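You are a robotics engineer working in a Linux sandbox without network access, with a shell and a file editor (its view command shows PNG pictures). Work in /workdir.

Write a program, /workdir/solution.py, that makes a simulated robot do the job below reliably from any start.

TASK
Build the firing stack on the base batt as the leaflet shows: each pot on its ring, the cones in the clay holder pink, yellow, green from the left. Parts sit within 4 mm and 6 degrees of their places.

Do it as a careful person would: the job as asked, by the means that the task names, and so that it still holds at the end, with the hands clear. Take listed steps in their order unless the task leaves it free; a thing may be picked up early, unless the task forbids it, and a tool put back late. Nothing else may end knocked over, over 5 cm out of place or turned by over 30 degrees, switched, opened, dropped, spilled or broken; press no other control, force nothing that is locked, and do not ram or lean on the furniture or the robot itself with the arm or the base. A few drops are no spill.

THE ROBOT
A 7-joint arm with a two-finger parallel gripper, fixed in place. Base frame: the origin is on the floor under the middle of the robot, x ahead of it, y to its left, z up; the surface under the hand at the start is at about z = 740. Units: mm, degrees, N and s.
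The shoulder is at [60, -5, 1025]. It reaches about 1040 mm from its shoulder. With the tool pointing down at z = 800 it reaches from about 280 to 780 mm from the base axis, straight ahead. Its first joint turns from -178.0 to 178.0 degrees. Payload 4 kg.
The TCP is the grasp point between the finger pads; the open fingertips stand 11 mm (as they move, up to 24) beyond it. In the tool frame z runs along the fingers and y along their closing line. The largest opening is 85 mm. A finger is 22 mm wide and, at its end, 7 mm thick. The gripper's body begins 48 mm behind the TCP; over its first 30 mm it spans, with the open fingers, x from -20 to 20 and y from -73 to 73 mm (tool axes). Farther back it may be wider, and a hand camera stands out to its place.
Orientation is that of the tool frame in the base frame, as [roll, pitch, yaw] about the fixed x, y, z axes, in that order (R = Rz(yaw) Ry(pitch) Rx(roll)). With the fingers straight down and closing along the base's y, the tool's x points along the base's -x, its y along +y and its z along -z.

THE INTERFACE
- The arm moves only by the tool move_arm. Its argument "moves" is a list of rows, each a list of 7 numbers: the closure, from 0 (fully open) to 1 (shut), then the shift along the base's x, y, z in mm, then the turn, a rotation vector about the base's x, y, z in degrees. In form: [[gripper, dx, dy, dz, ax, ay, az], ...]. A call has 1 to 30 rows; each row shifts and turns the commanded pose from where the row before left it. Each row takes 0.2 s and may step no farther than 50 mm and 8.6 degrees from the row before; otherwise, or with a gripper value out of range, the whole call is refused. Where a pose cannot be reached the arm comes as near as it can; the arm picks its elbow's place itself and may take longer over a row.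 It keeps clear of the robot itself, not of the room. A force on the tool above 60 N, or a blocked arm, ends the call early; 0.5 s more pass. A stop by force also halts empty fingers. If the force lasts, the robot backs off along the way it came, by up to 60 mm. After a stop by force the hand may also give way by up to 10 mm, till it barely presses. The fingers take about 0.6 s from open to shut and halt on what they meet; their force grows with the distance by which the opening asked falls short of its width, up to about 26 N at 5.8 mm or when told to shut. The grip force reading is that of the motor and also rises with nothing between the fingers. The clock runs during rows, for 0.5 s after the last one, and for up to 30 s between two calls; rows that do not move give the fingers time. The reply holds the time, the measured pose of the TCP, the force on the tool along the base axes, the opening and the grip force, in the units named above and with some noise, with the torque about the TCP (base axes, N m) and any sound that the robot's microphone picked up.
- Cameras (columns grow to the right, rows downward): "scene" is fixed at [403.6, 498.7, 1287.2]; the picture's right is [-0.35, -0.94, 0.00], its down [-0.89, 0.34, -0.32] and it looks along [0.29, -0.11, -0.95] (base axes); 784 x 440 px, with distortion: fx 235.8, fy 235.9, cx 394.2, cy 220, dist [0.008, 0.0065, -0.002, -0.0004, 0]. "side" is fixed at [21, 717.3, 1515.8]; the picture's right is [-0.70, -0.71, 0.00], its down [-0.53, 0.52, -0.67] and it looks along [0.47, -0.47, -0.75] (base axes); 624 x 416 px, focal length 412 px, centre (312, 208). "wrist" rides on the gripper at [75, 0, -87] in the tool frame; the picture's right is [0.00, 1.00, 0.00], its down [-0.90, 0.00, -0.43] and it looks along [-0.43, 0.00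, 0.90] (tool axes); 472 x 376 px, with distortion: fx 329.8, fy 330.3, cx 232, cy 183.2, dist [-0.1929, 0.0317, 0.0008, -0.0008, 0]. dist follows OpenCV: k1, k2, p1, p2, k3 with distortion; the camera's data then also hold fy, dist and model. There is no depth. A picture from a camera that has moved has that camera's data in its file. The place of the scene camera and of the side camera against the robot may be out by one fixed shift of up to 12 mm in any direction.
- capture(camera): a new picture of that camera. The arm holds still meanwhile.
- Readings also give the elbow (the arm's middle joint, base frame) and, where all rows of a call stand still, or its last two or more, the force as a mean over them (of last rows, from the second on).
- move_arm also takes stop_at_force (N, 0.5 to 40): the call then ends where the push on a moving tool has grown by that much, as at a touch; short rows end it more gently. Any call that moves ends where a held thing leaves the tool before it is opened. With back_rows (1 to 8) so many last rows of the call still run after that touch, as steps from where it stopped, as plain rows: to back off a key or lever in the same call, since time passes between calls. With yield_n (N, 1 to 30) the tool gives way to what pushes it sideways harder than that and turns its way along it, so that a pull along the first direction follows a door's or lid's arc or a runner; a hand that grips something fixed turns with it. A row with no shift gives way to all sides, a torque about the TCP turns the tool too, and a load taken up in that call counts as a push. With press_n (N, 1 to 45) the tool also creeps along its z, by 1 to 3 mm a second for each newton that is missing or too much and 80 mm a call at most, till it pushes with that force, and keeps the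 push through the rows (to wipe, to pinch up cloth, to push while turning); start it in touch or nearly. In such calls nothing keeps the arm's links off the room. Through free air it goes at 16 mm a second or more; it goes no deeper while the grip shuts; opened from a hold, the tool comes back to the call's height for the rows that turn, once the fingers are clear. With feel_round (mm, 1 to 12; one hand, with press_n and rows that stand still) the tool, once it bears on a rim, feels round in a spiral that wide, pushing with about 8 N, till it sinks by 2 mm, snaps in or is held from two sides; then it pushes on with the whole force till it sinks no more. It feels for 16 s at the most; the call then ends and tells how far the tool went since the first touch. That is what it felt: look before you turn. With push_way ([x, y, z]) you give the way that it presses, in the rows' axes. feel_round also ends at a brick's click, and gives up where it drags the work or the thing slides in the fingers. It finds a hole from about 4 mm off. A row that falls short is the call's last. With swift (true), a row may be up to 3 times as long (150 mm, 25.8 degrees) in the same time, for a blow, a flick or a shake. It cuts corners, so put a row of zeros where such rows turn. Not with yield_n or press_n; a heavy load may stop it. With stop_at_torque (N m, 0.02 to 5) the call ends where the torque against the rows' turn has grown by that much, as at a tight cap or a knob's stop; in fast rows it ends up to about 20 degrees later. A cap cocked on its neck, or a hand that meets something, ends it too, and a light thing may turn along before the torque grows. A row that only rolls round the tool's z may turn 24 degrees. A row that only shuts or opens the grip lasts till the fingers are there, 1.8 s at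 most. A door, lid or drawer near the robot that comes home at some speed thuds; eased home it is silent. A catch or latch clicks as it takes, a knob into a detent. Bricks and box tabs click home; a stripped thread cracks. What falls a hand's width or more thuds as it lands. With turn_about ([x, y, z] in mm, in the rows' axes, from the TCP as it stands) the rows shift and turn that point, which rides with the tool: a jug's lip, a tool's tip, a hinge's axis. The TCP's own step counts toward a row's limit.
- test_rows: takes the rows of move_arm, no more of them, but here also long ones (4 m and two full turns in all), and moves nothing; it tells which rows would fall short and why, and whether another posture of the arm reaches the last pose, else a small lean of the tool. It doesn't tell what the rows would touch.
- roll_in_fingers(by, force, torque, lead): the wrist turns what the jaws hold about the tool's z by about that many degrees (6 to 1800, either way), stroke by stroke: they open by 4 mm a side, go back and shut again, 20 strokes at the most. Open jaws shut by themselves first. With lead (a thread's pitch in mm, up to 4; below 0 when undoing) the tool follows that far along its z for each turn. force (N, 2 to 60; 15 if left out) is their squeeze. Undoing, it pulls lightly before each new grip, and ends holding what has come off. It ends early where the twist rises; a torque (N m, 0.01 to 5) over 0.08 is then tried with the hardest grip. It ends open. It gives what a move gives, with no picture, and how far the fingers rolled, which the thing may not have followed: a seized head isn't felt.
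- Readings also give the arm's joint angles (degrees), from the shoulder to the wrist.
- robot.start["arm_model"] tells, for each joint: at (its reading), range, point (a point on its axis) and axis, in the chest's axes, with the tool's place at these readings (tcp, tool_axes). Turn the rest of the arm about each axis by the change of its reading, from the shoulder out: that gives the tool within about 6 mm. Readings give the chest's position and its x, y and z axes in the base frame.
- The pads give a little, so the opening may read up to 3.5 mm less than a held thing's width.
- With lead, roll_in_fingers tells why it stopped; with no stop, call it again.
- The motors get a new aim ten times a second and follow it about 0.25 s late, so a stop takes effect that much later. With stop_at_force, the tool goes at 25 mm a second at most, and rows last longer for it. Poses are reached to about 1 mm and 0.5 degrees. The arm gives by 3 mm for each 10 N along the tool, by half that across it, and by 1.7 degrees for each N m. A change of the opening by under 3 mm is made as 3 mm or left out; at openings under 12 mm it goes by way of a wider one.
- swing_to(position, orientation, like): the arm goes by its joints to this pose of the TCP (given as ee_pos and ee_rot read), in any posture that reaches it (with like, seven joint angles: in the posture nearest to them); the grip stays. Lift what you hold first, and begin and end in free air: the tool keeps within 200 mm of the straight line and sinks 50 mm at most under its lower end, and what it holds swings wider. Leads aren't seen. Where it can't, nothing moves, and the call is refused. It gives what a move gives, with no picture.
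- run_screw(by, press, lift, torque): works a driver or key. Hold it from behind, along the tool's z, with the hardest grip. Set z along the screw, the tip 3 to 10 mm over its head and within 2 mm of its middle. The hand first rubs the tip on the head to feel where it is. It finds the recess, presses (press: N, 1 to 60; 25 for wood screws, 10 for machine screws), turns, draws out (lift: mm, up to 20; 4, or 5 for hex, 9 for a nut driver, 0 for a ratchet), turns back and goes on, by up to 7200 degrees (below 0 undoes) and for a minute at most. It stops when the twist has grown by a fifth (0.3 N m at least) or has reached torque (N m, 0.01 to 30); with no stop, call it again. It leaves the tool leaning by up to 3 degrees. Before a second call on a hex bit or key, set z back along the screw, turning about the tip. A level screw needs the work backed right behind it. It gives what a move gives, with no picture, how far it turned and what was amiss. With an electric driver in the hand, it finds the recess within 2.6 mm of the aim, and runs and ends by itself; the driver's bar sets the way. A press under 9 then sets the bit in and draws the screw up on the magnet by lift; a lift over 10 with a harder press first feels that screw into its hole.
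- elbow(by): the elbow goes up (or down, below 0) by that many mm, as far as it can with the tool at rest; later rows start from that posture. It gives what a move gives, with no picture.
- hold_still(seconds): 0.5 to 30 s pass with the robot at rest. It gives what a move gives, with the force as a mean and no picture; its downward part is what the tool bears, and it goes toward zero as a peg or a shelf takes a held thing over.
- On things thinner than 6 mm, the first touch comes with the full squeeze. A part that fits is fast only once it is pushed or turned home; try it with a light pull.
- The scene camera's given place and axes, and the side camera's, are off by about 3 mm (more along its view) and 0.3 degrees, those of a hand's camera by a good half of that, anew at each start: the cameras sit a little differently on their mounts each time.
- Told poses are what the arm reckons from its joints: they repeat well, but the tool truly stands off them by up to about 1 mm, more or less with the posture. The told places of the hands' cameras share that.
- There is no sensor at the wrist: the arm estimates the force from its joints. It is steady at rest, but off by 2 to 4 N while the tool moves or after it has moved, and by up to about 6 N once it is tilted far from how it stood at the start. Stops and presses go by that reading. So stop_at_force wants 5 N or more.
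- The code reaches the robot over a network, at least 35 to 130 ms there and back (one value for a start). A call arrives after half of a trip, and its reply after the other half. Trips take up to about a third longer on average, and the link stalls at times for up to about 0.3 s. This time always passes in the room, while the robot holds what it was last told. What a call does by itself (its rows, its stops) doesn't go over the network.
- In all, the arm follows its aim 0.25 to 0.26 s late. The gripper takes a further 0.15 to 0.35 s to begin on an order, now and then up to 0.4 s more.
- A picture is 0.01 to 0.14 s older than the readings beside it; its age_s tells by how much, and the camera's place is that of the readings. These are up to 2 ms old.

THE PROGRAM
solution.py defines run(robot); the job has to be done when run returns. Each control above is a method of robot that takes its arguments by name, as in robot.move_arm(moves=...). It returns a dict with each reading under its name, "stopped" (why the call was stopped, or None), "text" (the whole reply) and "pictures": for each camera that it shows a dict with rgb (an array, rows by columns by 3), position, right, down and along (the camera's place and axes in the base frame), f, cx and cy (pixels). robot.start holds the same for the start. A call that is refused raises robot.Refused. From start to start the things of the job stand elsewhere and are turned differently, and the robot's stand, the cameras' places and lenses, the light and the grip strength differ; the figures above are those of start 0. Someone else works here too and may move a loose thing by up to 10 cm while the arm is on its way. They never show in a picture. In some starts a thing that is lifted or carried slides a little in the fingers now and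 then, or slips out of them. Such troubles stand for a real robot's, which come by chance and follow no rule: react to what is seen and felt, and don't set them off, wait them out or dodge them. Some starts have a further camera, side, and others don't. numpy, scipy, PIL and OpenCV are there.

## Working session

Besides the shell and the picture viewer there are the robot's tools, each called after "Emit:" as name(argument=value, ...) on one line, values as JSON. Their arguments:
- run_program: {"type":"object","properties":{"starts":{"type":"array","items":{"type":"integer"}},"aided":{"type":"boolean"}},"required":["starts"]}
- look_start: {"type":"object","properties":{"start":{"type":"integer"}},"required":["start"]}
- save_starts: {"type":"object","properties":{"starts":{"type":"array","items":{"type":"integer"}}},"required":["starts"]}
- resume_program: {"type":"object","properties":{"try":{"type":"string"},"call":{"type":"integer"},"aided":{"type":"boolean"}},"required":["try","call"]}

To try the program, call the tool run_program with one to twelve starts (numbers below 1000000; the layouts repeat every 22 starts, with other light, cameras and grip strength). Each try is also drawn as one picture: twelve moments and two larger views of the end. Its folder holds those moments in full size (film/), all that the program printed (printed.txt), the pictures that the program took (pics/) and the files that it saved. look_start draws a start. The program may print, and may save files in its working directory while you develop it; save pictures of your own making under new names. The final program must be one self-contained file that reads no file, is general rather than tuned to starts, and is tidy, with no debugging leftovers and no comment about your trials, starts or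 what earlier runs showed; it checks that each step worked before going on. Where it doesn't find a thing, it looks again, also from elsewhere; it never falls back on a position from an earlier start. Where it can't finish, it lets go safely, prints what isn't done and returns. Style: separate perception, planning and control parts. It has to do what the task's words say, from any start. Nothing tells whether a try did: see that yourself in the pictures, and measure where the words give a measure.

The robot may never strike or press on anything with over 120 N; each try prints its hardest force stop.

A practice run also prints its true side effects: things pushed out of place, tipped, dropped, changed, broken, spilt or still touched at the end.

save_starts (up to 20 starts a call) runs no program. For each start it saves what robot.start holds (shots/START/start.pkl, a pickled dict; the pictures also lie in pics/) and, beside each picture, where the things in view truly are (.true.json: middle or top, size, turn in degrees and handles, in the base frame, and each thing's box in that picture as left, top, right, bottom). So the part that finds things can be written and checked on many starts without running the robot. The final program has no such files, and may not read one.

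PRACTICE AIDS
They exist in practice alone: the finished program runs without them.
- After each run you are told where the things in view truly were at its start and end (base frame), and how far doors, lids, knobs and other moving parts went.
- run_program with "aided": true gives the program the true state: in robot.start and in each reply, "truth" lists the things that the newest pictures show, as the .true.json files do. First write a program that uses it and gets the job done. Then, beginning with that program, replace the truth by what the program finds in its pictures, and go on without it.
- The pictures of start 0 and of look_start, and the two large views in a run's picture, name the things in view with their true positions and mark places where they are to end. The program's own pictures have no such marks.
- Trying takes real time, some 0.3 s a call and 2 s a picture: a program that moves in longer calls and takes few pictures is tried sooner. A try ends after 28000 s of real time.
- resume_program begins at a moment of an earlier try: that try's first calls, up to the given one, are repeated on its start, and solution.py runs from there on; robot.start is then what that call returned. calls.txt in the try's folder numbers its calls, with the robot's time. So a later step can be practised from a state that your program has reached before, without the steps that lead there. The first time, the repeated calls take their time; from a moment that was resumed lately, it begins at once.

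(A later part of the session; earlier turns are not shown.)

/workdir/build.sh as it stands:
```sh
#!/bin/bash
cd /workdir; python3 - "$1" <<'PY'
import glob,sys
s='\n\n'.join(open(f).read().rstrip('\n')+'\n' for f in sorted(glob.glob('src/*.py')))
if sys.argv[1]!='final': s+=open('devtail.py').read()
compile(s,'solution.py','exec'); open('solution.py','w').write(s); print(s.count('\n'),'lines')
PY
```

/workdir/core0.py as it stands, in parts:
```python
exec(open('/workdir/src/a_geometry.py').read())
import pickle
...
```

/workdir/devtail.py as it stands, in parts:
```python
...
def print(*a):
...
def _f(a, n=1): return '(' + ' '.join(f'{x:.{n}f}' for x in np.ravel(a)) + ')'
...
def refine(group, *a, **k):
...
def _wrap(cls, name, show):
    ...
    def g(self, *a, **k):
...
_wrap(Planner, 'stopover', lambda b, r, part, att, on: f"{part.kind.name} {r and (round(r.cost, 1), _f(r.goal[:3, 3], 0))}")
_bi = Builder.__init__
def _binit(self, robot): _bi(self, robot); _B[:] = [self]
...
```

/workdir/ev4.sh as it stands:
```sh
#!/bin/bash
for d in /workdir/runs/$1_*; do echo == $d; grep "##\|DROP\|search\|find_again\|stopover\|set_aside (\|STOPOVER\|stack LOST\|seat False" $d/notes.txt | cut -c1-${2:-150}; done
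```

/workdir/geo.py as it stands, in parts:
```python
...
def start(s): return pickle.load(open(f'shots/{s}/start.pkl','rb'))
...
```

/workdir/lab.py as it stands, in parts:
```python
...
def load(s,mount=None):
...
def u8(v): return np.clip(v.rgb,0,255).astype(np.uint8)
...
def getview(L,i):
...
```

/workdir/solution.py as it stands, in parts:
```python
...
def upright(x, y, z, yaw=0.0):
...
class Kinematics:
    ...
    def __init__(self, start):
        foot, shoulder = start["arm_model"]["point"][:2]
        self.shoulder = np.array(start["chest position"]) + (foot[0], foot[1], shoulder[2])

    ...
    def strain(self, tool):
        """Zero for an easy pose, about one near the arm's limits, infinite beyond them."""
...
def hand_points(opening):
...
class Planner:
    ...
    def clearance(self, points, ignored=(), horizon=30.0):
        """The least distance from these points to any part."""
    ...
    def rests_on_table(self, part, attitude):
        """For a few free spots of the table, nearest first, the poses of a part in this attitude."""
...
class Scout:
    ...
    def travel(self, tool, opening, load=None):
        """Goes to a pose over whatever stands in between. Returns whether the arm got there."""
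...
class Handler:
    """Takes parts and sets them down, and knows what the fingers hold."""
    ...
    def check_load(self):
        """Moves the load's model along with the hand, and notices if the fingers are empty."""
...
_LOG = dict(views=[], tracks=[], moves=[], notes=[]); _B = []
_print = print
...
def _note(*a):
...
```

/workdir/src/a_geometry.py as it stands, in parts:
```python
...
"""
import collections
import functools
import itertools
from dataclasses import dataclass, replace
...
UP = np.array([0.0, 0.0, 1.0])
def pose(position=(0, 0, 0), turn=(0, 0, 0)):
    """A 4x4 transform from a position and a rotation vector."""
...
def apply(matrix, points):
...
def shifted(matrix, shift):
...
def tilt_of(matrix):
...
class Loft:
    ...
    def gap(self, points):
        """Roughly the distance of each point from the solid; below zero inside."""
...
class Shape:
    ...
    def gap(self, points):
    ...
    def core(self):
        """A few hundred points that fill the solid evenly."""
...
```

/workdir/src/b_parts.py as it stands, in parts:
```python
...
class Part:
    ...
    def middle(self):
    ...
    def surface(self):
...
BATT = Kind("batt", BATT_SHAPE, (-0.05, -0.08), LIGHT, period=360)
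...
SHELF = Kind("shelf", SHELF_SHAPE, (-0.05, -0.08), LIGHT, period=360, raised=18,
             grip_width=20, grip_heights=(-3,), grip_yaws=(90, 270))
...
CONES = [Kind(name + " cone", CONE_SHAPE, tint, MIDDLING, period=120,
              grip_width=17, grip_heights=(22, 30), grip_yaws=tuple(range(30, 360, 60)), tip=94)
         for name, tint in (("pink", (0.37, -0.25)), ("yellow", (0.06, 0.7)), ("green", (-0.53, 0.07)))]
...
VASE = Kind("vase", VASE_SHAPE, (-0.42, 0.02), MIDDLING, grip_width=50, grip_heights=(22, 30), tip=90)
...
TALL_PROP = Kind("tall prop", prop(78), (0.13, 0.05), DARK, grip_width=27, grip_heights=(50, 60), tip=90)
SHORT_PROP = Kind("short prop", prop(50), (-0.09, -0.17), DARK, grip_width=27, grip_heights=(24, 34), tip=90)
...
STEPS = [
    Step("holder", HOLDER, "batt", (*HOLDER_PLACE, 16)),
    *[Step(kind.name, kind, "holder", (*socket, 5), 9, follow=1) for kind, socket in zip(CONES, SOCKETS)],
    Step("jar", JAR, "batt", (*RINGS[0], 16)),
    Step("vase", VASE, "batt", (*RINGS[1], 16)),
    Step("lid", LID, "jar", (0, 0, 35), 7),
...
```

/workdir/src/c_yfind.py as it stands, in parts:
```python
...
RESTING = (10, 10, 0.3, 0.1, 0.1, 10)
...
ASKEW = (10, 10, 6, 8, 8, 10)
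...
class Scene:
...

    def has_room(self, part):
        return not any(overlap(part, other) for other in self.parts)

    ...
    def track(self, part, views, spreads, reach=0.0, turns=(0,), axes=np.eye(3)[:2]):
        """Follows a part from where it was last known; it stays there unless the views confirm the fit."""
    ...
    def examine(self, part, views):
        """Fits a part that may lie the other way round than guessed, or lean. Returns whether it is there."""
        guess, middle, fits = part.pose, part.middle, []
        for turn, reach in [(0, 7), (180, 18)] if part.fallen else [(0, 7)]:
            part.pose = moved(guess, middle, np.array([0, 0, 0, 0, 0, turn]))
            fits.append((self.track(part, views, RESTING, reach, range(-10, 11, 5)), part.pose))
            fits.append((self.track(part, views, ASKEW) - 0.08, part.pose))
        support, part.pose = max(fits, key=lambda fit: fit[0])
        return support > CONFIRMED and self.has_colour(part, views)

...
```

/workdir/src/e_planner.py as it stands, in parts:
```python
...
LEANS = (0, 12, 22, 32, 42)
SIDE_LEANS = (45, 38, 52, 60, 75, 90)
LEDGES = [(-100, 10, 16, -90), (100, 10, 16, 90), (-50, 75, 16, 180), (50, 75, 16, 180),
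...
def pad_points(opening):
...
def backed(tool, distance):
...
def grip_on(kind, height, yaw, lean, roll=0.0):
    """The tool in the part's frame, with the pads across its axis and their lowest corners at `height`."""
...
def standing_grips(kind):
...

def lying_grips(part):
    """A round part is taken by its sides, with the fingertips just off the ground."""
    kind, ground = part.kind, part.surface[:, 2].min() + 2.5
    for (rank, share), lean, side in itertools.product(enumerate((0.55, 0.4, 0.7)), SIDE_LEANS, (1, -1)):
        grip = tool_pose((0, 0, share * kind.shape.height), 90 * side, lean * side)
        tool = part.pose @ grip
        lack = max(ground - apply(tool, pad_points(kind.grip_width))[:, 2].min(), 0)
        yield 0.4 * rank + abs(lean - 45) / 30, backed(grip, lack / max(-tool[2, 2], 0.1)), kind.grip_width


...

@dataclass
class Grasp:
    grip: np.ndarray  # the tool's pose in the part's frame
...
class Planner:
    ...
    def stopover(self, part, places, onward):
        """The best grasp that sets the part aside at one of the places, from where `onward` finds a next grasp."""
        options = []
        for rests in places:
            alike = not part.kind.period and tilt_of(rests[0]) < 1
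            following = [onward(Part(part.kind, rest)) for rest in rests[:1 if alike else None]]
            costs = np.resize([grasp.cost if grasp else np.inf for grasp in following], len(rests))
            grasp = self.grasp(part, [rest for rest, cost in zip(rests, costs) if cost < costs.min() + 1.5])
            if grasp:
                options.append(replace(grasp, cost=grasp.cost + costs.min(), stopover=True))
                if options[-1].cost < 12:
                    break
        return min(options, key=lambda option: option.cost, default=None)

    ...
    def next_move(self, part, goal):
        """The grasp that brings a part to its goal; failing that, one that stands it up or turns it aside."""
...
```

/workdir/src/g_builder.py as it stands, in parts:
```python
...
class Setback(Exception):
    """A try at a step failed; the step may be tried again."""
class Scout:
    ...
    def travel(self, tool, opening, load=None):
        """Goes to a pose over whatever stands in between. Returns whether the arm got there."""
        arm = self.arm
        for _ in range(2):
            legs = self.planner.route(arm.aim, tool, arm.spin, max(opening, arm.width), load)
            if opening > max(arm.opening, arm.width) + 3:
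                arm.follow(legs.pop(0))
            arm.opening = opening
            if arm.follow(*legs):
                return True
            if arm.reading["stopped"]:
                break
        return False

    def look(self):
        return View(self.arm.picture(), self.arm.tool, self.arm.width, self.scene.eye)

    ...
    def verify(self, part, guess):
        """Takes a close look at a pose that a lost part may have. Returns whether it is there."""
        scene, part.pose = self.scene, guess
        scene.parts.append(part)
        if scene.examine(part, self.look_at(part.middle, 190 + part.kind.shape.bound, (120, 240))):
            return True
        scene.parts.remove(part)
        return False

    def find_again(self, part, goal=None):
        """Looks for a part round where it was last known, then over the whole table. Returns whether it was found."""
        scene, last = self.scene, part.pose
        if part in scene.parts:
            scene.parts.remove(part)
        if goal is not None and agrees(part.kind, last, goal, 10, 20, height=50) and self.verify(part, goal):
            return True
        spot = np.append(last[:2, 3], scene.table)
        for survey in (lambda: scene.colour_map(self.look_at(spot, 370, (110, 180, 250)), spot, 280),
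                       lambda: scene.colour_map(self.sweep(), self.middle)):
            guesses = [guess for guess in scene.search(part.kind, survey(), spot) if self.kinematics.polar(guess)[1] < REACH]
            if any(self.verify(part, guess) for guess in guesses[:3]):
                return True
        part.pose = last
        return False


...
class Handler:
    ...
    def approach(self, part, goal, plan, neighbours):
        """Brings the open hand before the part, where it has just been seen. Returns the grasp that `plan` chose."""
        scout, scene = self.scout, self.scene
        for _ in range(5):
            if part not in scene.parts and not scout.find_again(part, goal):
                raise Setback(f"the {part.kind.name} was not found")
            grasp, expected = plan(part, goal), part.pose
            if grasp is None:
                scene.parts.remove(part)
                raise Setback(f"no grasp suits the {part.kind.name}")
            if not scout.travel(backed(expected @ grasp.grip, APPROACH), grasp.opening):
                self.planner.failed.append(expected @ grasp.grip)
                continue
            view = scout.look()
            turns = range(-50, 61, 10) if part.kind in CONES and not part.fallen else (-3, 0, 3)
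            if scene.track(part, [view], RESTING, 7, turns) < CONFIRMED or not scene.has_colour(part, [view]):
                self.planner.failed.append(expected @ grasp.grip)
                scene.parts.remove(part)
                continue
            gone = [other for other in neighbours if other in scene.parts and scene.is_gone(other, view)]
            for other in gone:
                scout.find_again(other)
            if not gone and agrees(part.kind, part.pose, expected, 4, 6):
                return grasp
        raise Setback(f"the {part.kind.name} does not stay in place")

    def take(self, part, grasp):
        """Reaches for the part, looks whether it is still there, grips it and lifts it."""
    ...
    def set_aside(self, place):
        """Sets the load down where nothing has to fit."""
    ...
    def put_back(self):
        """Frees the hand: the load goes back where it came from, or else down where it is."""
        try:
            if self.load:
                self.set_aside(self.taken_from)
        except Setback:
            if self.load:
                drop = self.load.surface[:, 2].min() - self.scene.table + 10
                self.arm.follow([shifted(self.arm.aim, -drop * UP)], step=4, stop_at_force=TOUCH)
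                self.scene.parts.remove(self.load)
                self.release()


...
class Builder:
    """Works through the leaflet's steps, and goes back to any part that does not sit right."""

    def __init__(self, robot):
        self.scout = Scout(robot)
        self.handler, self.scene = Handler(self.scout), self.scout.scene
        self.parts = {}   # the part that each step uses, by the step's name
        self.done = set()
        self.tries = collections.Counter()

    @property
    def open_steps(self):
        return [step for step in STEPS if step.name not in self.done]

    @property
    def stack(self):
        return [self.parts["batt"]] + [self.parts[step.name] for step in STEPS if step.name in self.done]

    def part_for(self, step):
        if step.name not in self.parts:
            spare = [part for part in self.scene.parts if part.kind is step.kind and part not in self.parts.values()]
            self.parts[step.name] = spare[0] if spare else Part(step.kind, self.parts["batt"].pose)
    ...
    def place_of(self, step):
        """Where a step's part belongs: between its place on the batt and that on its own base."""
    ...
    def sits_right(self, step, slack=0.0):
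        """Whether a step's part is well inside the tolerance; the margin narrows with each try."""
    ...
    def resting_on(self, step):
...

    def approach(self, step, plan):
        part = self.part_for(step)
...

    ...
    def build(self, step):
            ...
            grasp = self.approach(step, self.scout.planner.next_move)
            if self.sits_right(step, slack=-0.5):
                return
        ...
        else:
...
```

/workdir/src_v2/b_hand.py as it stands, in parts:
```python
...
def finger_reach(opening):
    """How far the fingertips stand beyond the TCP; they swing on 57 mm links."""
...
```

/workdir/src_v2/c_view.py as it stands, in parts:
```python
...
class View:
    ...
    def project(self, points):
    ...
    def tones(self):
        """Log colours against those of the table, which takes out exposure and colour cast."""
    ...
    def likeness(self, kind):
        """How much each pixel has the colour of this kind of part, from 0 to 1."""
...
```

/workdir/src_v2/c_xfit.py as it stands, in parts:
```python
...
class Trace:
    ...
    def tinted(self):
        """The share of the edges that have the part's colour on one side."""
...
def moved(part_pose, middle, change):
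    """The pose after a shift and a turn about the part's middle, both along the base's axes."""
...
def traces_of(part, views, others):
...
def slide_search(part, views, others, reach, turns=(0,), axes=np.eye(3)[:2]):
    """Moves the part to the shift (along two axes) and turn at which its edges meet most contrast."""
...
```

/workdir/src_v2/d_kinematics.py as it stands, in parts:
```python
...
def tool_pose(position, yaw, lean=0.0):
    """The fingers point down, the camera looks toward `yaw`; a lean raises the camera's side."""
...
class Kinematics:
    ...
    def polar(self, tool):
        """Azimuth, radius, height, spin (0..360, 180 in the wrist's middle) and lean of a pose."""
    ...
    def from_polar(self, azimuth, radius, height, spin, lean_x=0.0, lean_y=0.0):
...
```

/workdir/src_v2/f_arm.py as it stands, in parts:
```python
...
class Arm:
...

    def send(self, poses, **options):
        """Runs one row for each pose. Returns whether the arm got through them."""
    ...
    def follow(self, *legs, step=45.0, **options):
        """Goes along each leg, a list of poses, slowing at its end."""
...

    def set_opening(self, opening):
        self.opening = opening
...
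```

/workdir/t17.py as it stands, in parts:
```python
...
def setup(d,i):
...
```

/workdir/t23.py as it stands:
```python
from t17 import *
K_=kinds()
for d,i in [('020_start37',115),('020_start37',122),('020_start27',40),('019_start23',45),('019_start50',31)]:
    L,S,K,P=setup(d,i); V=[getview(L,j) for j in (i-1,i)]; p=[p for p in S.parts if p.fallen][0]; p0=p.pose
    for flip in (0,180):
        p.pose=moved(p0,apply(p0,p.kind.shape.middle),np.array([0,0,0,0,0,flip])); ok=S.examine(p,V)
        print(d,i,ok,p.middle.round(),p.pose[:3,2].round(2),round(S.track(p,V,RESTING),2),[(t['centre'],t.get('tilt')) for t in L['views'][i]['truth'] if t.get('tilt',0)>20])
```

View /workdir/v/a.png

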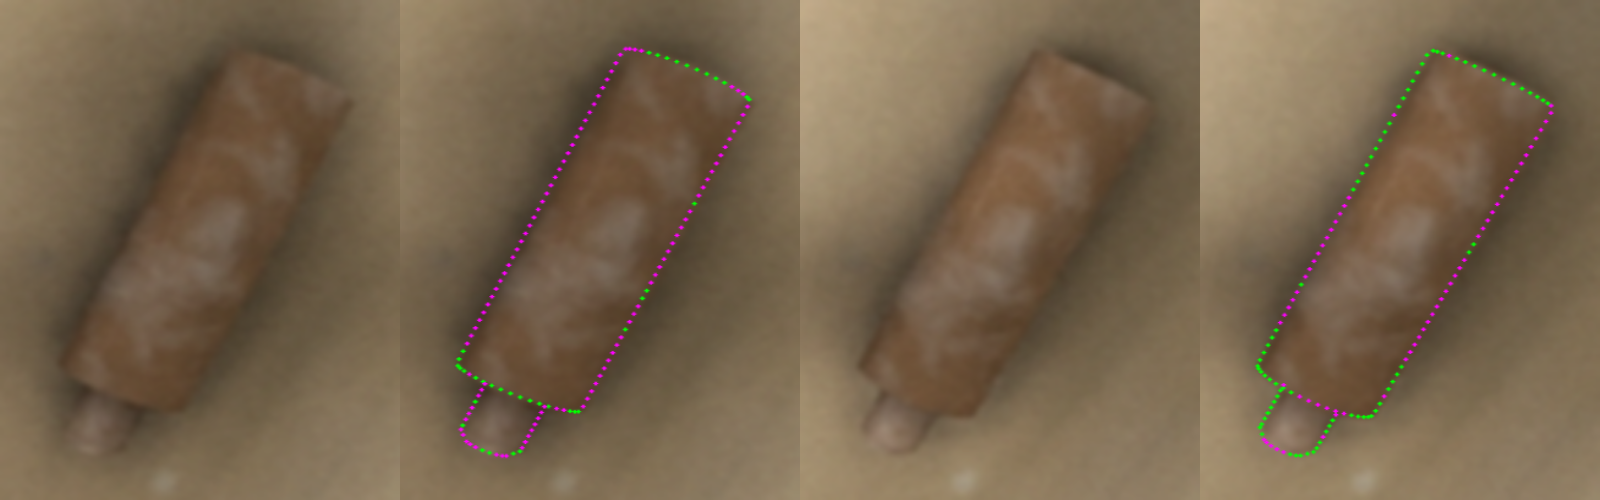

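```bash
cd /workdir; python3 - <<'PY'
p='src/c_yfind.py'; s=open(p).read()
s=s.replace('''        guess, middle, fits = part.pose, part.middle, []
        for turn, reach in [(0, 7), (180, 18)] if part.fallen else [(0, 7)]:
            part.pose = moved(guess, middle, np.array([0, 0, 0, 0, 0, turn]))
            fits.append((self.track(part, views, RESTING, reach, range(-10, 11, 5)), part.pose))
''','''        guess, middle, fits = part.pose, apply(part.pose, part.kind.shape.core.mean(0)), []
        for turn in (0, 180) if part.fallen else (0,):
            part.pose = moved(guess, middle, np.array([0, 0, 0, 0, 0, turn]))
            fits.append((self.track(part, views, RESTING, 8, range(-10, 11, 5)), part.pose))
''')
open(p,'w').write(s)

p='src/e_planner.py'; s=open(p).read()
a=s.index('def lying_grips('); b=s.index('@dataclass\nclass Grasp')
s=s[:a]+'''def side_grips(part):
    """Grips across a round part that lies, with the fingertips just off the ground or just under its axis."""
    kind = part.kind
    levels = part.surface[:, 2].min() + 2.5, part.middle[2] - 7
    ways = itertools.product(enumerate((0.55, 0.4, 0.7)), enumerate(levels), SIDE_LEANS, (1, -1))
    for (rank, share), (shallow, level), lean, side in ways:
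        grip = tool_pose((0, 0, share * kind.shape.height), 90 * side, lean * side)
        tool = part.pose @ grip
        lack = max(level - apply(tool, pad_points(kind.grip_width))[:, 2].min(), 0)
        yield 0.4 * rank + 2 * shallow + abs(lean - 45) / 30, backed(grip, lack / max(-tool[2, 2], 0.1)), kind.grip_width


def end_grips(kind, depth):
    """Grips on both ends of a part that lies, with the fingertips this far under its axis."""
    length = kind.shape.height
    for side, lean in itertools.product((1, -1), (0, 20, -20, 40, -40)):
        from_above = tool_pose((0, -depth, length / 2), 90, 90) @ pose(turn=(0, 0, 90 * side))
        corner = pose((11 * np.sign(lean), 0, -finger_reach(length)))
        yield 3 + (lean / 25) ** 2, from_above @ pose(turn=(0, lean, 0)) @ corner, length


def tip_grips(kind):
    """Grips on a lying cone's tip. Pads slide off its slopes, so the tip has to jut out over a ledge."""
    for side, lean in itertools.product((1, -1), SIDE_LEANS):
        yield abs(lean - 45) / 30, grip_on(kind, kind.shape.height / 2 + 4, 90 * side, lean * side), 13.0


def grips_on(part):
    """The grips on a part that come from above, as (cost of the style, grip, width), plainest first."""
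    kind = part.kind
    if not part.fallen:
        grips = standing_grips(kind)
    elif kind in CONES:
        grips = [*tip_grips(kind), *end_grips(kind, -0.3)]
    else:
        grips = [*side_grips(part), *(end_grips(kind, 9) if kind in (VASE, SHORT_PROP) else ())]
    return sorted((entry for entry in grips if (part.pose @ entry[1])[2, 2] < -0.4), key=lambda entry: entry[0])


'''+s[b:]
s=s.replace("SIDE_LEANS = (45, 38, 52, 60, 75, 90)","SIDE_LEANS = (45, 38, 52, 60, 75, 90, 110)")
s=s.replace("end_grips(kind, -0.3)","end_grips(kind, 0.3)")
s=s.replace('''        options = []
        for rests in places:
            alike''','''        options = []
        for rests in filter(lambda rests: self.grasp(part, rests), places):
            alike''')
open(p,'w').write(s)

p='src/f_arm.py'; s=open(p).read()
s=s.replace('''    def send(self''','''    @property
    def bent_back(self):
        return self.reading["joint angles"][5] < -5

    def send(self''')
s=s.replace('''    def set_opening(''','''    def swing_down(self, position, like):
        """Goes by the joints, in the posture nearest to `like`, to where the tool points down at this position."""
        try:
            self.reading = self.robot.swing_to(position=list(position), orientation=[180, 0, like[0]], like=list(like))
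        except self.robot.Refused as refusal:
            print(refusal)
        self.aim = self.tool

    def set_opening(''')
open(p,'w').write(s)

p='src/g_builder.py'; s=open(p).read()
s=s.replace('''        arm = self.arm
        for _ in range(2):
            legs =''','''        arm = self.arm
        for _ in range(2):
            if arm.bent_back:
                self.unbend()
            legs =''')
s=s.replace('''    def look(self):''','''    def unbend(self):
        """Brings the arm back to its usual posture, high over the table."""
        arm, height = self.arm, self.scene.table + 380
        arm.follow([shifted(arm.aim, (height - arm.aim[2, 3]) * UP)])
        azimuth = self.kinematics.polar(arm.tool)[0]
        arm.swing_to(self.kinematics.from_polar(azimuth, 500, height, 180), like=(azimuth, 20, 0, 70, 0, 90, 0))

    def look(self):''')
s=s.replace('''Returns the grasp that `plan` chose."""''','''Returns `plan`'s grasp, if any."""''')
s=s.replace('''            if grasp is None:
                scene.parts.remove(part)
                raise Setback(f"no grasp suits the {part.kind.name}")
''','''            if grasp is None:
                return None
''')
a=s.index('    def approach(self, step, plan):'); b=s.index('            if self.sits_right(step, slack=-0.5):')
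s=s[:a]+'''    def loose_parts(self, apart_from):
        return [part for part in self.scene.parts if part is not apart_from and part not in self.stack]

    def put_aside(self, part, goal):
        """Stands a part on the bare table, from where it can later go to its goal."""
        grasp = self.handler.approach(part, goal, self.scout.planner.clearing_move, self.loose_parts(part))
        if not grasp:
            raise Setback(f"the {part.kind.name} is in the way")
        self.done -= {name for name in self.done if self.parts[name] is part}
        self.handler.take(part, grasp)
        self.handler.set_aside(grasp.goal)

    def make_room(self, part):
        """Puts aside the loose part that stands nearest to one that the hand cannot get at."""
        goals = {step.kind: self.parts["batt"].pose @ pose(step.on_batt) for step in STEPS if step.kind is not SHELF}
        gaps = {other: other.gap(part.surface).min() for other in self.loose_parts(part) if other.kind in goals}
        if min(gaps.values(), default=np.inf) < 70:
            nearest = min(gaps, key=gaps.get)
            self.put_aside(nearest, goals[nearest.kind])

    def build(self, step):
        """Brings a step's part to its place, by way of the bare table where one grasp cannot do it."""
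        handler, part = self.handler, self.part_for(step)
        for later in self.resting_on(step):
            self.put_aside(self.parts[later.name], self.place_of(later))
        for _ in range(4):
            grasp = handler.approach(part, self.place_of(step), self.scout.planner.next_move, self.loose_parts(part))
            if not grasp:
                self.make_room(part)
                self.scene.forget(part)
                raise Setback(f"no grasp suits the {part.kind.name}")
'''+s[b:]
s=s.replace('''        if part in scene.parts:
            scene.parts.remove(part)
''','''        scene.forget(part)
''')
s=s.replace("scene.parts.remove(part)","scene.forget(part)").replace("self.scene.parts.remove(self.load)","self.scene.forget(self.load)")
open(p,'w').write(s)
p='src/c_yfind.py'; s=open(p).read()
s=s.replace('''    def has_room(''','''    def forget(self, part):
        self.parts = [other for other in self.parts if other is not part]

    def has_room(''')
open(p,'w').write(s)
p='src/f_arm.py'; s=open(p).read()
a=s.index('    def swing_down('); b=s.index('    def set_opening(')
s=s[:a]+'''    def swing_to(self, tool, like):
        """Goes to a pose by the joints, in the posture that is nearest to these joint angles."""
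        turn = Rotation.from_matrix(tool[:3, :3]).as_euler("xyz", degrees=True)
        with contextlib.suppress(self.robot.Refused):
            self.reading = self.robot.swing_to(position=tool[:3, 3].tolist(), orientation=turn.tolist(),
                                               like=[float(angle) for angle in like])
        self.aim = self.tool

'''+s[b:]
open(p,'w').write(s)
p='src/a_geometry.py'; s=open(p).read()
s=s.replace("import collections\n","import collections\nimport contextlib\n")
open(p,'w').write(s)
p='devtail.py'; s=open(p).read()
s=s.replace("_bi = Builder.__init__","_wrap(Scout, 'unbend', lambda b, r: _f(b.arm.reading['joint angles'], 0))\n_wrap(Builder, 'put_aside', lambda b, r, part, g: part.kind.name)\n_bi = Builder.__init__")
open(p,'w').write(s)
PY
python3 t23.py | head -4; cat > t26.py <<'PY'
from t17 import *
L,S,K,P=setup('021_start50',71); p=Part(VASE,[t for t in L['tracks'] if t['view']==69 and t['kind']=='vase'][0]['after']); S.parts+=[p]
goal=S.parts[0].pose@pose(STEPS[5].on_batt)
for rm in (0,1):
    p0=p.pose
    if rm: S.parts=[o for o in S.parts if o is p or o.kind is BATT or o.gap(p.surface).min()>20]
    for _ in range(4):
        t=time.time(); g=P.next_move(p,goal); print(rm,g and (g.width,round(g.cost,1),g.goal[:3,3],round(tilt_of(g.goal)),round(180-tilt_of(p.pose@g.grip))),round(time.time()-t))
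        if not g or not g.stopover: break
        p.pose=g.goal
    p.pose=p0
PY
python3 t26.py; grep -n "^ *1[0-9][0-9] " runs/021_start29/calls.txt | sed -n '60,100p' | cut -c1-90
```

```text
020_start37 115 True [770. 300. 753.] [0.57 0.82 0.  ] 0.36 [([762.0, 287.0, 754.0], 90)]
020_start37 115 False [780. 311. 753.] [ 0.6  0.8 -0. ] 0.14 [([762.0, 287.0, 754.0], 90)]
020_start37 122 True [761. 287. 754.] [-0.57 -0.82 -0.  ] 0.41 [([762.0, 287.0, 754.0], 90)]
020_start37 122 False [762. 287. 753.] [ 0.57  0.82 -0.  ] 0.19 [([762.0, 287.0, 754.0], 90)]
0 (np.float64(66.0), np.float64(4.4), array([ 578.21, -491.61,  764.2 ]), 90, 20) 11
0 (50, np.float64(3.8), array([ 569.67, -459.73,  739.23]), 0, 38) 1
0 (50, np.float64(0.2), array([ 483.07, -269.74,  755.24]), 0, 0) 0
1 (50, np.float64(6.4), array([ 569.67, -459.73,  739.23]), 0, 15) 2
1 (50, np.float64(0.2), array([ 483.07, -269.74,  755.24]), 0, 0) 0
159:159 247.8 s move_arm
160:160 247.9 s capture
161:161 250.1 s move_arm
162:162 250.2 s capture
163:163 252.6 s move_arm
164:164 252.6 s capture
165:165 255.2 s move_arm
166:166 255.3 s capture
167:167 257.5 s move_arm
168:168 257.6 s capture
169:169 259.8 s move_arm
170:170 259.9 s capture
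171:171 265.5 s move_arm
172:172 265.6 s capture
173:173 267.9 s move_arm
174:174 267.9 s capture
175:175 270.1 s move_arm
176:176 270.2 s capture
177:177 272.4 s move_arm
178:178 272.5 s capture
179:179 284.5 s move_arm
180:180 284.5 s capture
181:181 288.8 s move_arm
182:182 288.8 s capture
183:183 291.4 s move_arm
184:184 291.5 s capture
185:185 295.3 s move_arm
186:186 295.4 s capture
187:187 297.1 s move_arm
188:188 297.2 s capture
189:189 298.9 s move_arm
190:190 303.1 s move_arm
191:191 303.2 s capture
192:192 304.9 s move_arm
193:193 305.0 s capture
194:194 307.2 s move_arm
195:195 307.3 s capture
196:196 308.6 s move_arm
197:197 310.4 s move_arm
198:198 310.4 s capture
199:199 311.6 s move_arm
```

```bash
cd /workdir; cat > t27.py <<'PY'
from t17 import *
L,S,K,P=setup('020_start37',115); V=[getview(L,j) for j in (114,115)]; p=[p for p in S.parts if p.fallen][0]
S.examine(p,V); guess=p.pose; mid=apply(guess,p.kind.shape.core.mean(0)); print(p.kind.shape.core.mean(0))
for turn in (0,180):
    p.pose=moved(guess,mid,np.array([0,0,0,0,0,turn])); q=Part(p.kind,p.pose); print(turn,p.middle,round(refine([q],V,[],RESTING),2),q.middle)
    q=Part(p.kind,p.pose); slide_search(q,V,[],8,range(-10,11,5)); print('  ',q.middle,round(refine([q],V,[],RESTING),2),q.middle,[round(t.tinted(),2) for t in traces_of(q,V,[])])
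ims=[]
for v in V:
    c=v.project(p.middle[None])[0].astype(int); sl=np.s_[max(c[1]-90,0):c[1]+90,c[0]-90:c[0]+90]
    ims+=[u8(v)[sl],np.dstack([v.likeness(TALL_PROP)[sl]*255]*3).astype(np.uint8),np.clip(128+v.tones[sl]*(60,500,500),0,255).astype(np.uint8)]
cv2.imwrite('v/a.png',np.hstack([cv2.resize(i,(270,270)) for i in ims])[...,::-1])
PY
python3 t27.py; grep -n " 44[0-9]\.[0-9] s" runs/021_start29/calls.txt | head
```

```text
[-0.15  0.22 39.82]
0 [770.04 300.31 753.38] 0.36 [770.06 300.3  753.48]
   [770.04 300.31 753.38] 0.36 [770.06 300.3  753.48] [0.69, 0.7]
180 [762.05 288.39 753.38] 0.41 [760.87 287.19 753.49]
   [761.16 286.62 753.38] 0.41 [760.87 287.19 753.49] [0.75, 0.77]
261:261 440.0 s move_arm
262:262 440.8 s move_arm
263:263 440.9 s capture
264:264 446.1 s move_arm
265:265 446.2 s capture
```

View /workdir/v/a.png

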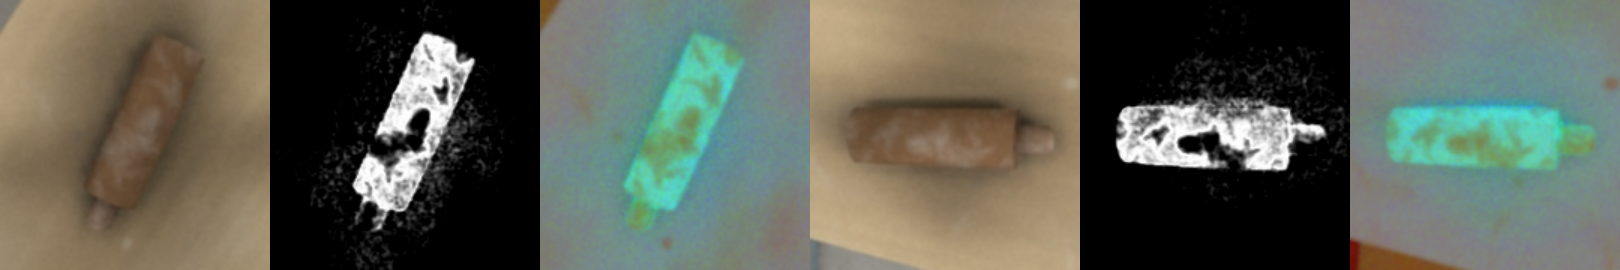

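```bash
cd /workdir; python3 - <<'PY'
p='src/c_yfind.py'; s=open(p).read()
a=s.index("        guess, middle, fits ="); b=s.index("        support, part.pose = max(fits")
s=s[:a]+'''        fits = []
        for turn in (0, 180) if part.fallen else (0,):
            part.pose = moved(part.pose, apply(part.pose, part.kind.shape.core.mean(0)), np.append(np.zeros(5), turn))
            support, level = self.track(part, views, RESTING, 8, range(-10, 11, 5)), part.pose
            fits += [(support, level), (self.track(part, views, ASKEW) - 0.08, part.pose)]
            part.pose = level
'''+s[b:]
open(p,'w').write(s)
PY
python3 t23.py | head -4; ./build.sh; cat >> solution.py <<'PY'

def run(robot):
    import pickle
    robot.start.update(_ARM)
    b=Builder(robot); sc=b.scout; sc.arm.opening=85
    _print(robot.start['joint angles'])
    ok=sc.travel(sc.kinematics.from_polar(-30,540,1090,180),85)
    _print(ok, sc.arm.reading['joint angles'], sc.arm.reading['ee_pos']); _print('\n'.join(_LOG['notes']))
PY
python3 - <<'PY'
import pickle
L=pickle.load(open('/workdir/runs/021_start29/log.pkl','rb'))
open('/workdir/solution.py','a').write('_ARM='+repr({k:L['start'][k] for k in ('arm_model','chest position')})+'\n')
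PY
```

```text
020_start37 115 True [761. 287. 753.] [-0.57 -0.82 -0.  ] 0.41 [([762.0, 287.0, 754.0], 90)]
020_start37 115 False [780. 311. 753.] [ 0.6  0.8 -0. ] 0.14 [([762.0, 287.0, 754.0], 90)]
020_start37 122 True [761. 287. 754.] [-0.57 -0.82 -0.  ] 0.41 [([762.0, 287.0, 754.0], 90)]
020_start37 122 False [762. 287. 753.] [ 0.57  0.82 -0.  ] 0.19 [([762.0, 287.0, 754.0], 90)]
1819 lines
```

Emit:
resume_program(try="021_start29", call=262, aided=true)

```text
start 29: the program ran to its end; ended at 460 s after 3 calls; force stops 0; side effects: none; picture: runs/022_start29/film.png
truly, at the start (base frame, mm): base batt middle [487.0, -182.0, 752.0], turned -131.0 degrees; tall kiln prop middle [599.0, -65.0, 787.0], turned 49.0 degrees; tall kiln prop middle [509.0, 88.0, 787.0], turned -119.0 degrees; tall kiln prop middle [650.0, 242.0, 787.0], turned 37.0 degrees; short kiln prop middle [319.0, -241.0, 773.0], turned 23.0 degrees; short kiln prop middle [86.0, -387.0, 773.0], turned 11.0 degrees; short kiln prop middle [209.0, -304.0, 773.0], turned 15.0 degrees; slotted shelf middle [798.0, -26.0, 762.0], turned -122.0 degrees; slotted shelf middle [396.0, -435.0, 762.0], turned -143.0 degrees; cone holder middle [545.0, -348.0, 747.0], turned 149.0 degrees; firing cone middle [639.0, -212.0, 769.0], turned -140.0 degrees; firing cone middle [608.0, -306.0, 769.0], turned 156.0 degrees; firing cone middle [689.0, -276.0, 769.0], turned -77.0 degrees; salt jar middle [771.0, 186.0, 761.0], turned -127.0 degrees; salt jar lid middle [697.0, 77.0, 753.0], turned 127.0 degrees; bud vase middle [265.0, -369.0, 773.0], turned -107.0 degrees
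truly, at the end (base frame, mm): base batt middle [487.0, -182.0, 752.0], turned -131.0 degrees; tall kiln prop middle [599.0, -65.0, 787.0], turned 49.0 degrees; tall kiln prop middle [509.0, 88.0, 787.0], turned -119.0 degrees; tall kiln prop middle [650.0, 242.0, 787.0], turned 37.0 degrees; short kiln prop middle [319.0, -241.0, 773.0], turned 23.0 degrees; short kiln prop middle [86.0, -387.0, 773.0], turned 11.0 degrees; short kiln prop middle [209.0, -301.0, 773.0], turned 16.0 degrees; slotted shelf middle [798.0, -26.0, 762.0], turned -122.0 degrees; slotted shelf middle [396.0, -435.0, 762.0], turned -143.0 degrees; cone holder middle [451.0, -150.0, 763.0], turned -131.0 degrees; firing cone middle [471.0, -127.0, 790.0], turned -130.0 degrees; firing cone middle [446.0, -148.0, 790.0], turned 108.0 degrees; firing cone middle [430.0, -167.0, 790.0], turned -11.0 degrees; salt jar middle [549.0, -148.0, 777.0], turned 102.0 degrees; salt jar lid middle [697.0, 77.0, 753.0], turned 127.0 degrees; bud vase middle [214.0, -360.0, 765.0], turned -164.0 degrees
[-48.2, 72.0, -99.0, 82.9, -104.5, -117.3, 175.6]
True [-24.2, 32.3, 12.4, 54.6, -6.6, 93.5, 4.4] [527.5, -270.0, 1090.0]
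 441.6 v-1    move STOP None left (0.5 -0.7 182.7) F (2.0 0.8 -1.1) w 85.1  q (-48 71 -99 82 -105 -118 175)
 457.9 v-1  unbend (-17 26 10 58 -5 96 3)
```

```bash
cd /workdir; sed -i 's/support, level = self.track(part, views, RESTING, 8,/support, level = self.track(part, views, RESTING, 12,/' src/c_yfind.py
cat > faults2.py <<'PY'

# ---------------- development only: deliberate hard drops
_DROP = {k: 1 for k in ('jar', 'vase', 'tall prop', 'cup', 'bowl', 'short prop')}
_tk = Handler.take
def _take(self, part, grasp):
    _tk(self, part, grasp)
    if _DROP.get(part.kind.name) and not grasp.stopover:
        _DROP[part.kind.name] -= 1; arm = self.arm; K = self.scout.kinematics
        rng = np.random.default_rng(int(abs(arm.tool[0, 3]) * 10)); spots = self.planner.rests_on_table(part, np.eye(4))
        for _ in range(200):
            spot = spots[rng.integers(len(spots))][0][:3, 3]
            T = upright(*spot + 50 * UP, rng.uniform(0, 360)) @ pose(turn=(62, 0, 0)) @ upright(0, 0, 0, rng.uniform(0, 360)) @ pose(-part.kind.shape.middle) @ self.grip
            H = apply(T, hand_points(70))
            if max(K.strain(T), K.strain(shifted(T, 70 * UP))) < .5 and abs(T[2, 1]) < .15 and H[:, 2].min() > 750 and self.planner.clearance(H, (part,)) > 12: break
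        else: return
        self.scout.travel(T, 0, part); self.check_load()
        _note('DROP', part.kind.name)
        arm.set_opening(arm.width + 12); arm.follow([shifted(arm.aim, 70 * UP)]); arm.set_opening(0)
        self.check_load()
Handler.take = _take
PY
./build.sh; cat faults2.py >> solution.py
```

```text
1819 lines
```

Emit:
run_program(starts=[50,29,32], aided=true)

```text
start 50: the program ran to its end; ended at 653 s after 416 calls; force stops 0; side effects: none; picture: runs/023_start50/film.png
truly, at the start (base frame, mm): base batt middle [520.0, -210.0, 752.0], turned -141.0 degrees; tall kiln prop middle [487.0, -55.0, 787.0], turned 41.0 degrees; tall kiln prop middle [676.0, 35.0, 787.0], turned -109.0 degrees; tall kiln prop middle [681.0, 113.0, 787.0], turned -78.0 degrees; short kiln prop middle [378.0, -179.0, 773.0], turned 180.0 degrees; short kiln prop middle [347.0, -261.0, 773.0], turned 60.0 degrees; short kiln prop middle [207.0, -304.0, 773.0], turned 158.0 degrees; slotted shelf middle [787.0, -73.0, 762.0], turned -148.0 degrees; slotted shelf middle [323.0, -471.0, 762.0], turned -137.0 degrees; cone holder middle [502.0, -414.0, 747.0], turned -131.0 degrees; firing cone middle [584.0, -383.0, 769.0], turned -71.0 degrees; firing cone middle [724.0, -319.0, 769.0], turned 50.0 degrees; firing cone middle [639.0, -400.0, 769.0], turned -170.0 degrees; salt jar middle [616.0, 63.0, 761.0], turned -135.0 degrees; salt jar lid middle [597.0, -53.0, 753.0], turned -135.0 degrees; bud vase middle [397.0, -315.0, 773.0], turned -135.0 degrees
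truly, at the end (base frame, mm): base batt middle [520.0, -210.0, 752.0], turned -141.0 degrees; tall kiln prop middle [419.0, -217.0, 803.0], turned 20.0 degrees; tall kiln prop middle [556.0, -254.0, 803.0], turned -145.0 degrees; tall kiln prop middle [549.0, -114.0, 803.0], turned -100.0 degrees; short kiln prop middle [419.0, -217.0, 875.0], turned 174.0 degrees; short kiln prop middle [550.0, -114.0, 875.0], turned 84.0 degrees; short kiln prop middle [556.0, -255.0, 875.0], turned -163.0 degrees; slotted shelf middle [521.0, -210.0, 896.0], turned -141.0 degrees; slotted shelf middle [521.0, -210.0, 838.0], turned -142.0 degrees; cone holder middle [490.0, -172.0, 763.0], turned -142.0 degrees; firing cone middle [513.0, -148.0, 790.0], turned -21.0 degrees; firing cone middle [486.0, -170.0, 790.0], turned 99.0 degrees; firing cone middle [467.0, -190.0, 790.0], turned -142.0 degrees; salt jar middle [587.0, -188.0, 777.0], turned -156.0 degrees; salt jar lid middle [587.0, -188.0, 804.0], turned -141.0 degrees; bud vase middle [483.0, -269.0, 789.0], turned 118.0 degrees
[199s] vase: the vase slipped out of the fingers
[476s] bowl: the bowl slipped out of the fingers
[652s] The stack is built.

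start 29: the program ran to its end; ended at 630 s after 409 calls; force stops 0; side effects: none; picture: runs/023_start29/film.png
truly, at the start (base frame, mm): base batt middle [487.0, -182.0, 752.0], turned -131.0 degrees; tall kiln prop middle [599.0, -65.0, 787.0], turned 49.0 degrees; tall kiln prop middle [509.0, 88.0, 787.0], turned -119.0 degrees; tall kiln prop middle [650.0, 242.0, 787.0], turned 37.0 degrees; short kiln prop middle [319.0, -241.0, 773.0], turned 23.0 degrees; short kiln prop middle [86.0, -387.0, 773.0], turned 11.0 degrees; short kiln prop middle [209.0, -304.0, 773.0], turned 15.0 degrees; slotted shelf middle [798.0, -26.0, 762.0], turned -122.0 degrees; slotted shelf middle [396.0, -435.0, 762.0], turned -143.0 degrees; cone holder middle [545.0, -348.0, 747.0], turned 149.0 degrees; firing cone middle [639.0, -212.0, 769.0], turned -140.0 degrees; firing cone middle [608.0, -306.0, 769.0], turned 156.0 degrees; firing cone middle [689.0, -276.0, 769.0], turned -77.0 degrees; salt jar middle [771.0, 186.0, 761.0], turned -127.0 degrees; salt jar lid middle [697.0, 77.0, 753.0], turned 127.0 degrees; bud vase middle [265.0, -369.0, 773.0], turned -107.0 degrees
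truly, at the end (base frame, mm): base batt middle [487.0, -182.0, 752.0], turned -131.0 degrees; tall kiln prop middle [499.0, -82.0, 803.0], turned 53.0 degrees; tall kiln prop middle [391.0, -206.0, 803.0], turned -161.0 degrees; tall kiln prop middle [530.0, -220.0, 803.0], turned -4.0 degrees; short kiln prop middle [390.0, -207.0, 875.0], turned 26.0 degrees; short kiln prop middle [500.0, -82.0, 875.0], turned 89.0 degrees; short kiln prop middle [531.0, -220.0, 875.0], turned 48.0 degrees; slotted shelf middle [488.0, -183.0, 896.0], turned -131.0 degrees; slotted shelf middle [488.0, -182.0, 838.0], turned -131.0 degrees; cone holder middle [451.0, -149.0, 763.0], turned -132.0 degrees; firing cone middle [471.0, -127.0, 790.0], turned -131.0 degrees; firing cone middle [446.0, -149.0, 790.0], turned 108.0 degrees; firing cone middle [430.0, -167.0, 790.0], turned -11.0 degrees; salt jar middle [549.0, -149.0, 777.0], turned 61.0 degrees; salt jar lid middle [549.0, -149.0, 804.0], turned 101.0 degrees; bud vase middle [462.0, -247.0, 789.0], turned -73.0 degrees
[186s] jar: the jar slipped out of the fingers
[630s] The stack is built.

start 32: the program ran to its end; ended at 608 s after 394 calls; force stops 0; side effects: none; picture: runs/023_start32/film.png
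truly, at the start (base frame, mm): base batt middle [262.0, -435.0, 752.0], turned -180.0 degrees; tall kiln prop middle [639.0, -322.0, 787.0], turned 39.0 degrees; tall kiln prop middle [651.0, -386.0, 787.0], turned 103.0 degrees; tall kiln prop middle [295.0, -324.0, 787.0], turned -84.0 degrees; short kiln prop middle [224.0, -307.0, 773.0], turned -176.0 degrees; short kiln prop middle [-67.0, -401.0, 773.0], turned 64.0 degrees; short kiln prop middle [175.0, -309.0, 773.0], turned -26.0 degrees; slotted shelf middle [584.0, -573.0, 762.0], turned -178.0 degrees; slotted shelf middle [13.0, -576.0, 762.0], turned 178.0 degrees; cone holder middle [205.0, -644.0, 747.0], turned -145.0 degrees; firing cone middle [238.0, -567.0, 769.0], turned -49.0 degrees; firing cone middle [296.0, -652.0, 769.0], turned 143.0 degrees; firing cone middle [431.0, -676.0, 769.0], turned 71.0 degrees; salt jar middle [448.0, -440.0, 761.0], turned -19.0 degrees; salt jar lid middle [578.0, -441.0, 753.0], turned -25.0 degrees; bud vase middle [-158.0, -412.0, 773.0], turned 129.0 degrees
truly, at the end (base frame, mm): base batt middle [262.0, -435.0, 752.0], turned -180.0 degrees; tall kiln prop middle [345.0, -379.0, 803.0], turned 9.0 degrees; tall kiln prop middle [179.0, -379.0, 803.0], turned 59.0 degrees; tall kiln prop middle [262.0, -493.0, 803.0], turned -99.0 degrees; short kiln prop middle [179.0, -379.0, 875.0], turned 169.0 degrees; short kiln prop middle [345.0, -379.0, 875.0], turned 113.0 degrees; short kiln prop middle [263.0, -494.0, 875.0], turned -26.0 degrees; slotted shelf middle [262.0, -436.0, 896.0], turned 180.0 degrees; slotted shelf middle [261.0, -436.0, 838.0], turned -180.0 degrees; cone holder middle [261.0, -387.0, 763.0], turned -180.0 degrees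; firing cone middle [293.0, -383.0, 790.0], turned -59.0 degrees; firing cone middle [261.0, -387.0, 790.0], turned -179.0 degrees; firing cone middle [232.0, -387.0, 790.0], turned -179.0 degrees; salt jar middle [329.0, -460.0, 777.0], turned -34.0 degrees; salt jar lid middle [328.0, -460.0, 804.0], turned -40.0 degrees; bud vase middle [196.0, -460.0, 789.0], turned 174.0 degrees
[435s] left short prop: the short prop slipped out of the fingers
[608s] The stack is built.
```

```bash
cd /workdir; ./ev4.sh 023; python3 - <<'PY'
s=open('/workdir/faults2.py').read()
s=s.replace("range(200)","range(6000)").replace("            H = apply(T, hand_points(70))\n","            if abs(T[2, 1]) > .15 or T[2, 2] > -.3: continue\n            H = apply(T, hand_points(70))\n").replace("spot + 50 * UP","spot + 55 * UP")
open('/workdir/faults2.py','w').write(s)
PY
./build.sh; cat faults2.py >> solution.py
```

```text
== /workdir/runs/023_start29
 178.7 v47  DROP jar
 185.8 v47  ## jar: the jar slipped out of the fingers
 204.3 v52  search jar [('(949 377 766)', 90), ('(939 386 766)', 90), ('(921 404 766)', 90)] 
 246.8 v66  search jar [('(698 212 740)', 0), ('(690 189 766)', 90), ('(1126 216 740)', 0)] [7s cpu]
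 262.6 v68  find_again True jar (698.3 211.6 740.6) tilt 0 [11s cpu]
 630.3 v174 ## The stack is built.
== /workdir/runs/023_start32
 428.8 v120 DROP short prop
 435.4 v120 ## left short prop: the short prop slipped out of the fingers
 455.0 v125 search short prop [('(-121 -594 753)', 90), ('(-121 -594 753)', 90), ('(-166 -571 753)', 90)] 
 466.3 v127 find_again True short prop (-121.0 -592.8 753.4) tilt 90 
 466.3 v127 stopover short prop (np.float64(1.3), '(-139 -584 740)') 
 479.4 v130 take short prop w 26.6 cost 1.3 lean 52 polar (-111 617 796 269) q (-141 68 -31 58 -9 67 108) STOPOVER 
 490.8 v132 set_aside (-139 -584 740) tilt 0 
 608.2 v164 ## The stack is built.
== /workdir/runs/023_start50
 191.9 v52  DROP vase
 198.8 v52  ## vase: the vase slipped out of the fingers
 218.4 v57  search vase [('(408 -599 765)', 90), ('(417 -603 765)', 90), ('(440 -559 765)', 90)] [8s cpu]
 232.4 v59  find_again True vase (408.0 -599.3 765.3) tilt 90 [8s cpu]
 232.4 v59  stopover vase (np.float64(4.2), '(420 -585 740)') 
 244.4 v62  take vase w 48.6 cost 4.2 lean 52 polar (-57 680 795 289) q (-53 68 -32 58 72 77 61) STOPOVER 
 255.6 v64  set_aside (420 -585 740) tilt 0 
 476.3 v127 ## bowl: the bowl slipped out of the fingers
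 496.2 v132 search bowl [('(147 -436 740)', 0), ('(149 -458 765)', 85), ('(152 -457 765)', 85)] [7s cpu]
 509.2 v134 find_again True bowl (147.0 -435.6 741.6) tilt 1 [7s cpu]
 652.4 v173 ## The stack is built.
1819 lines
```

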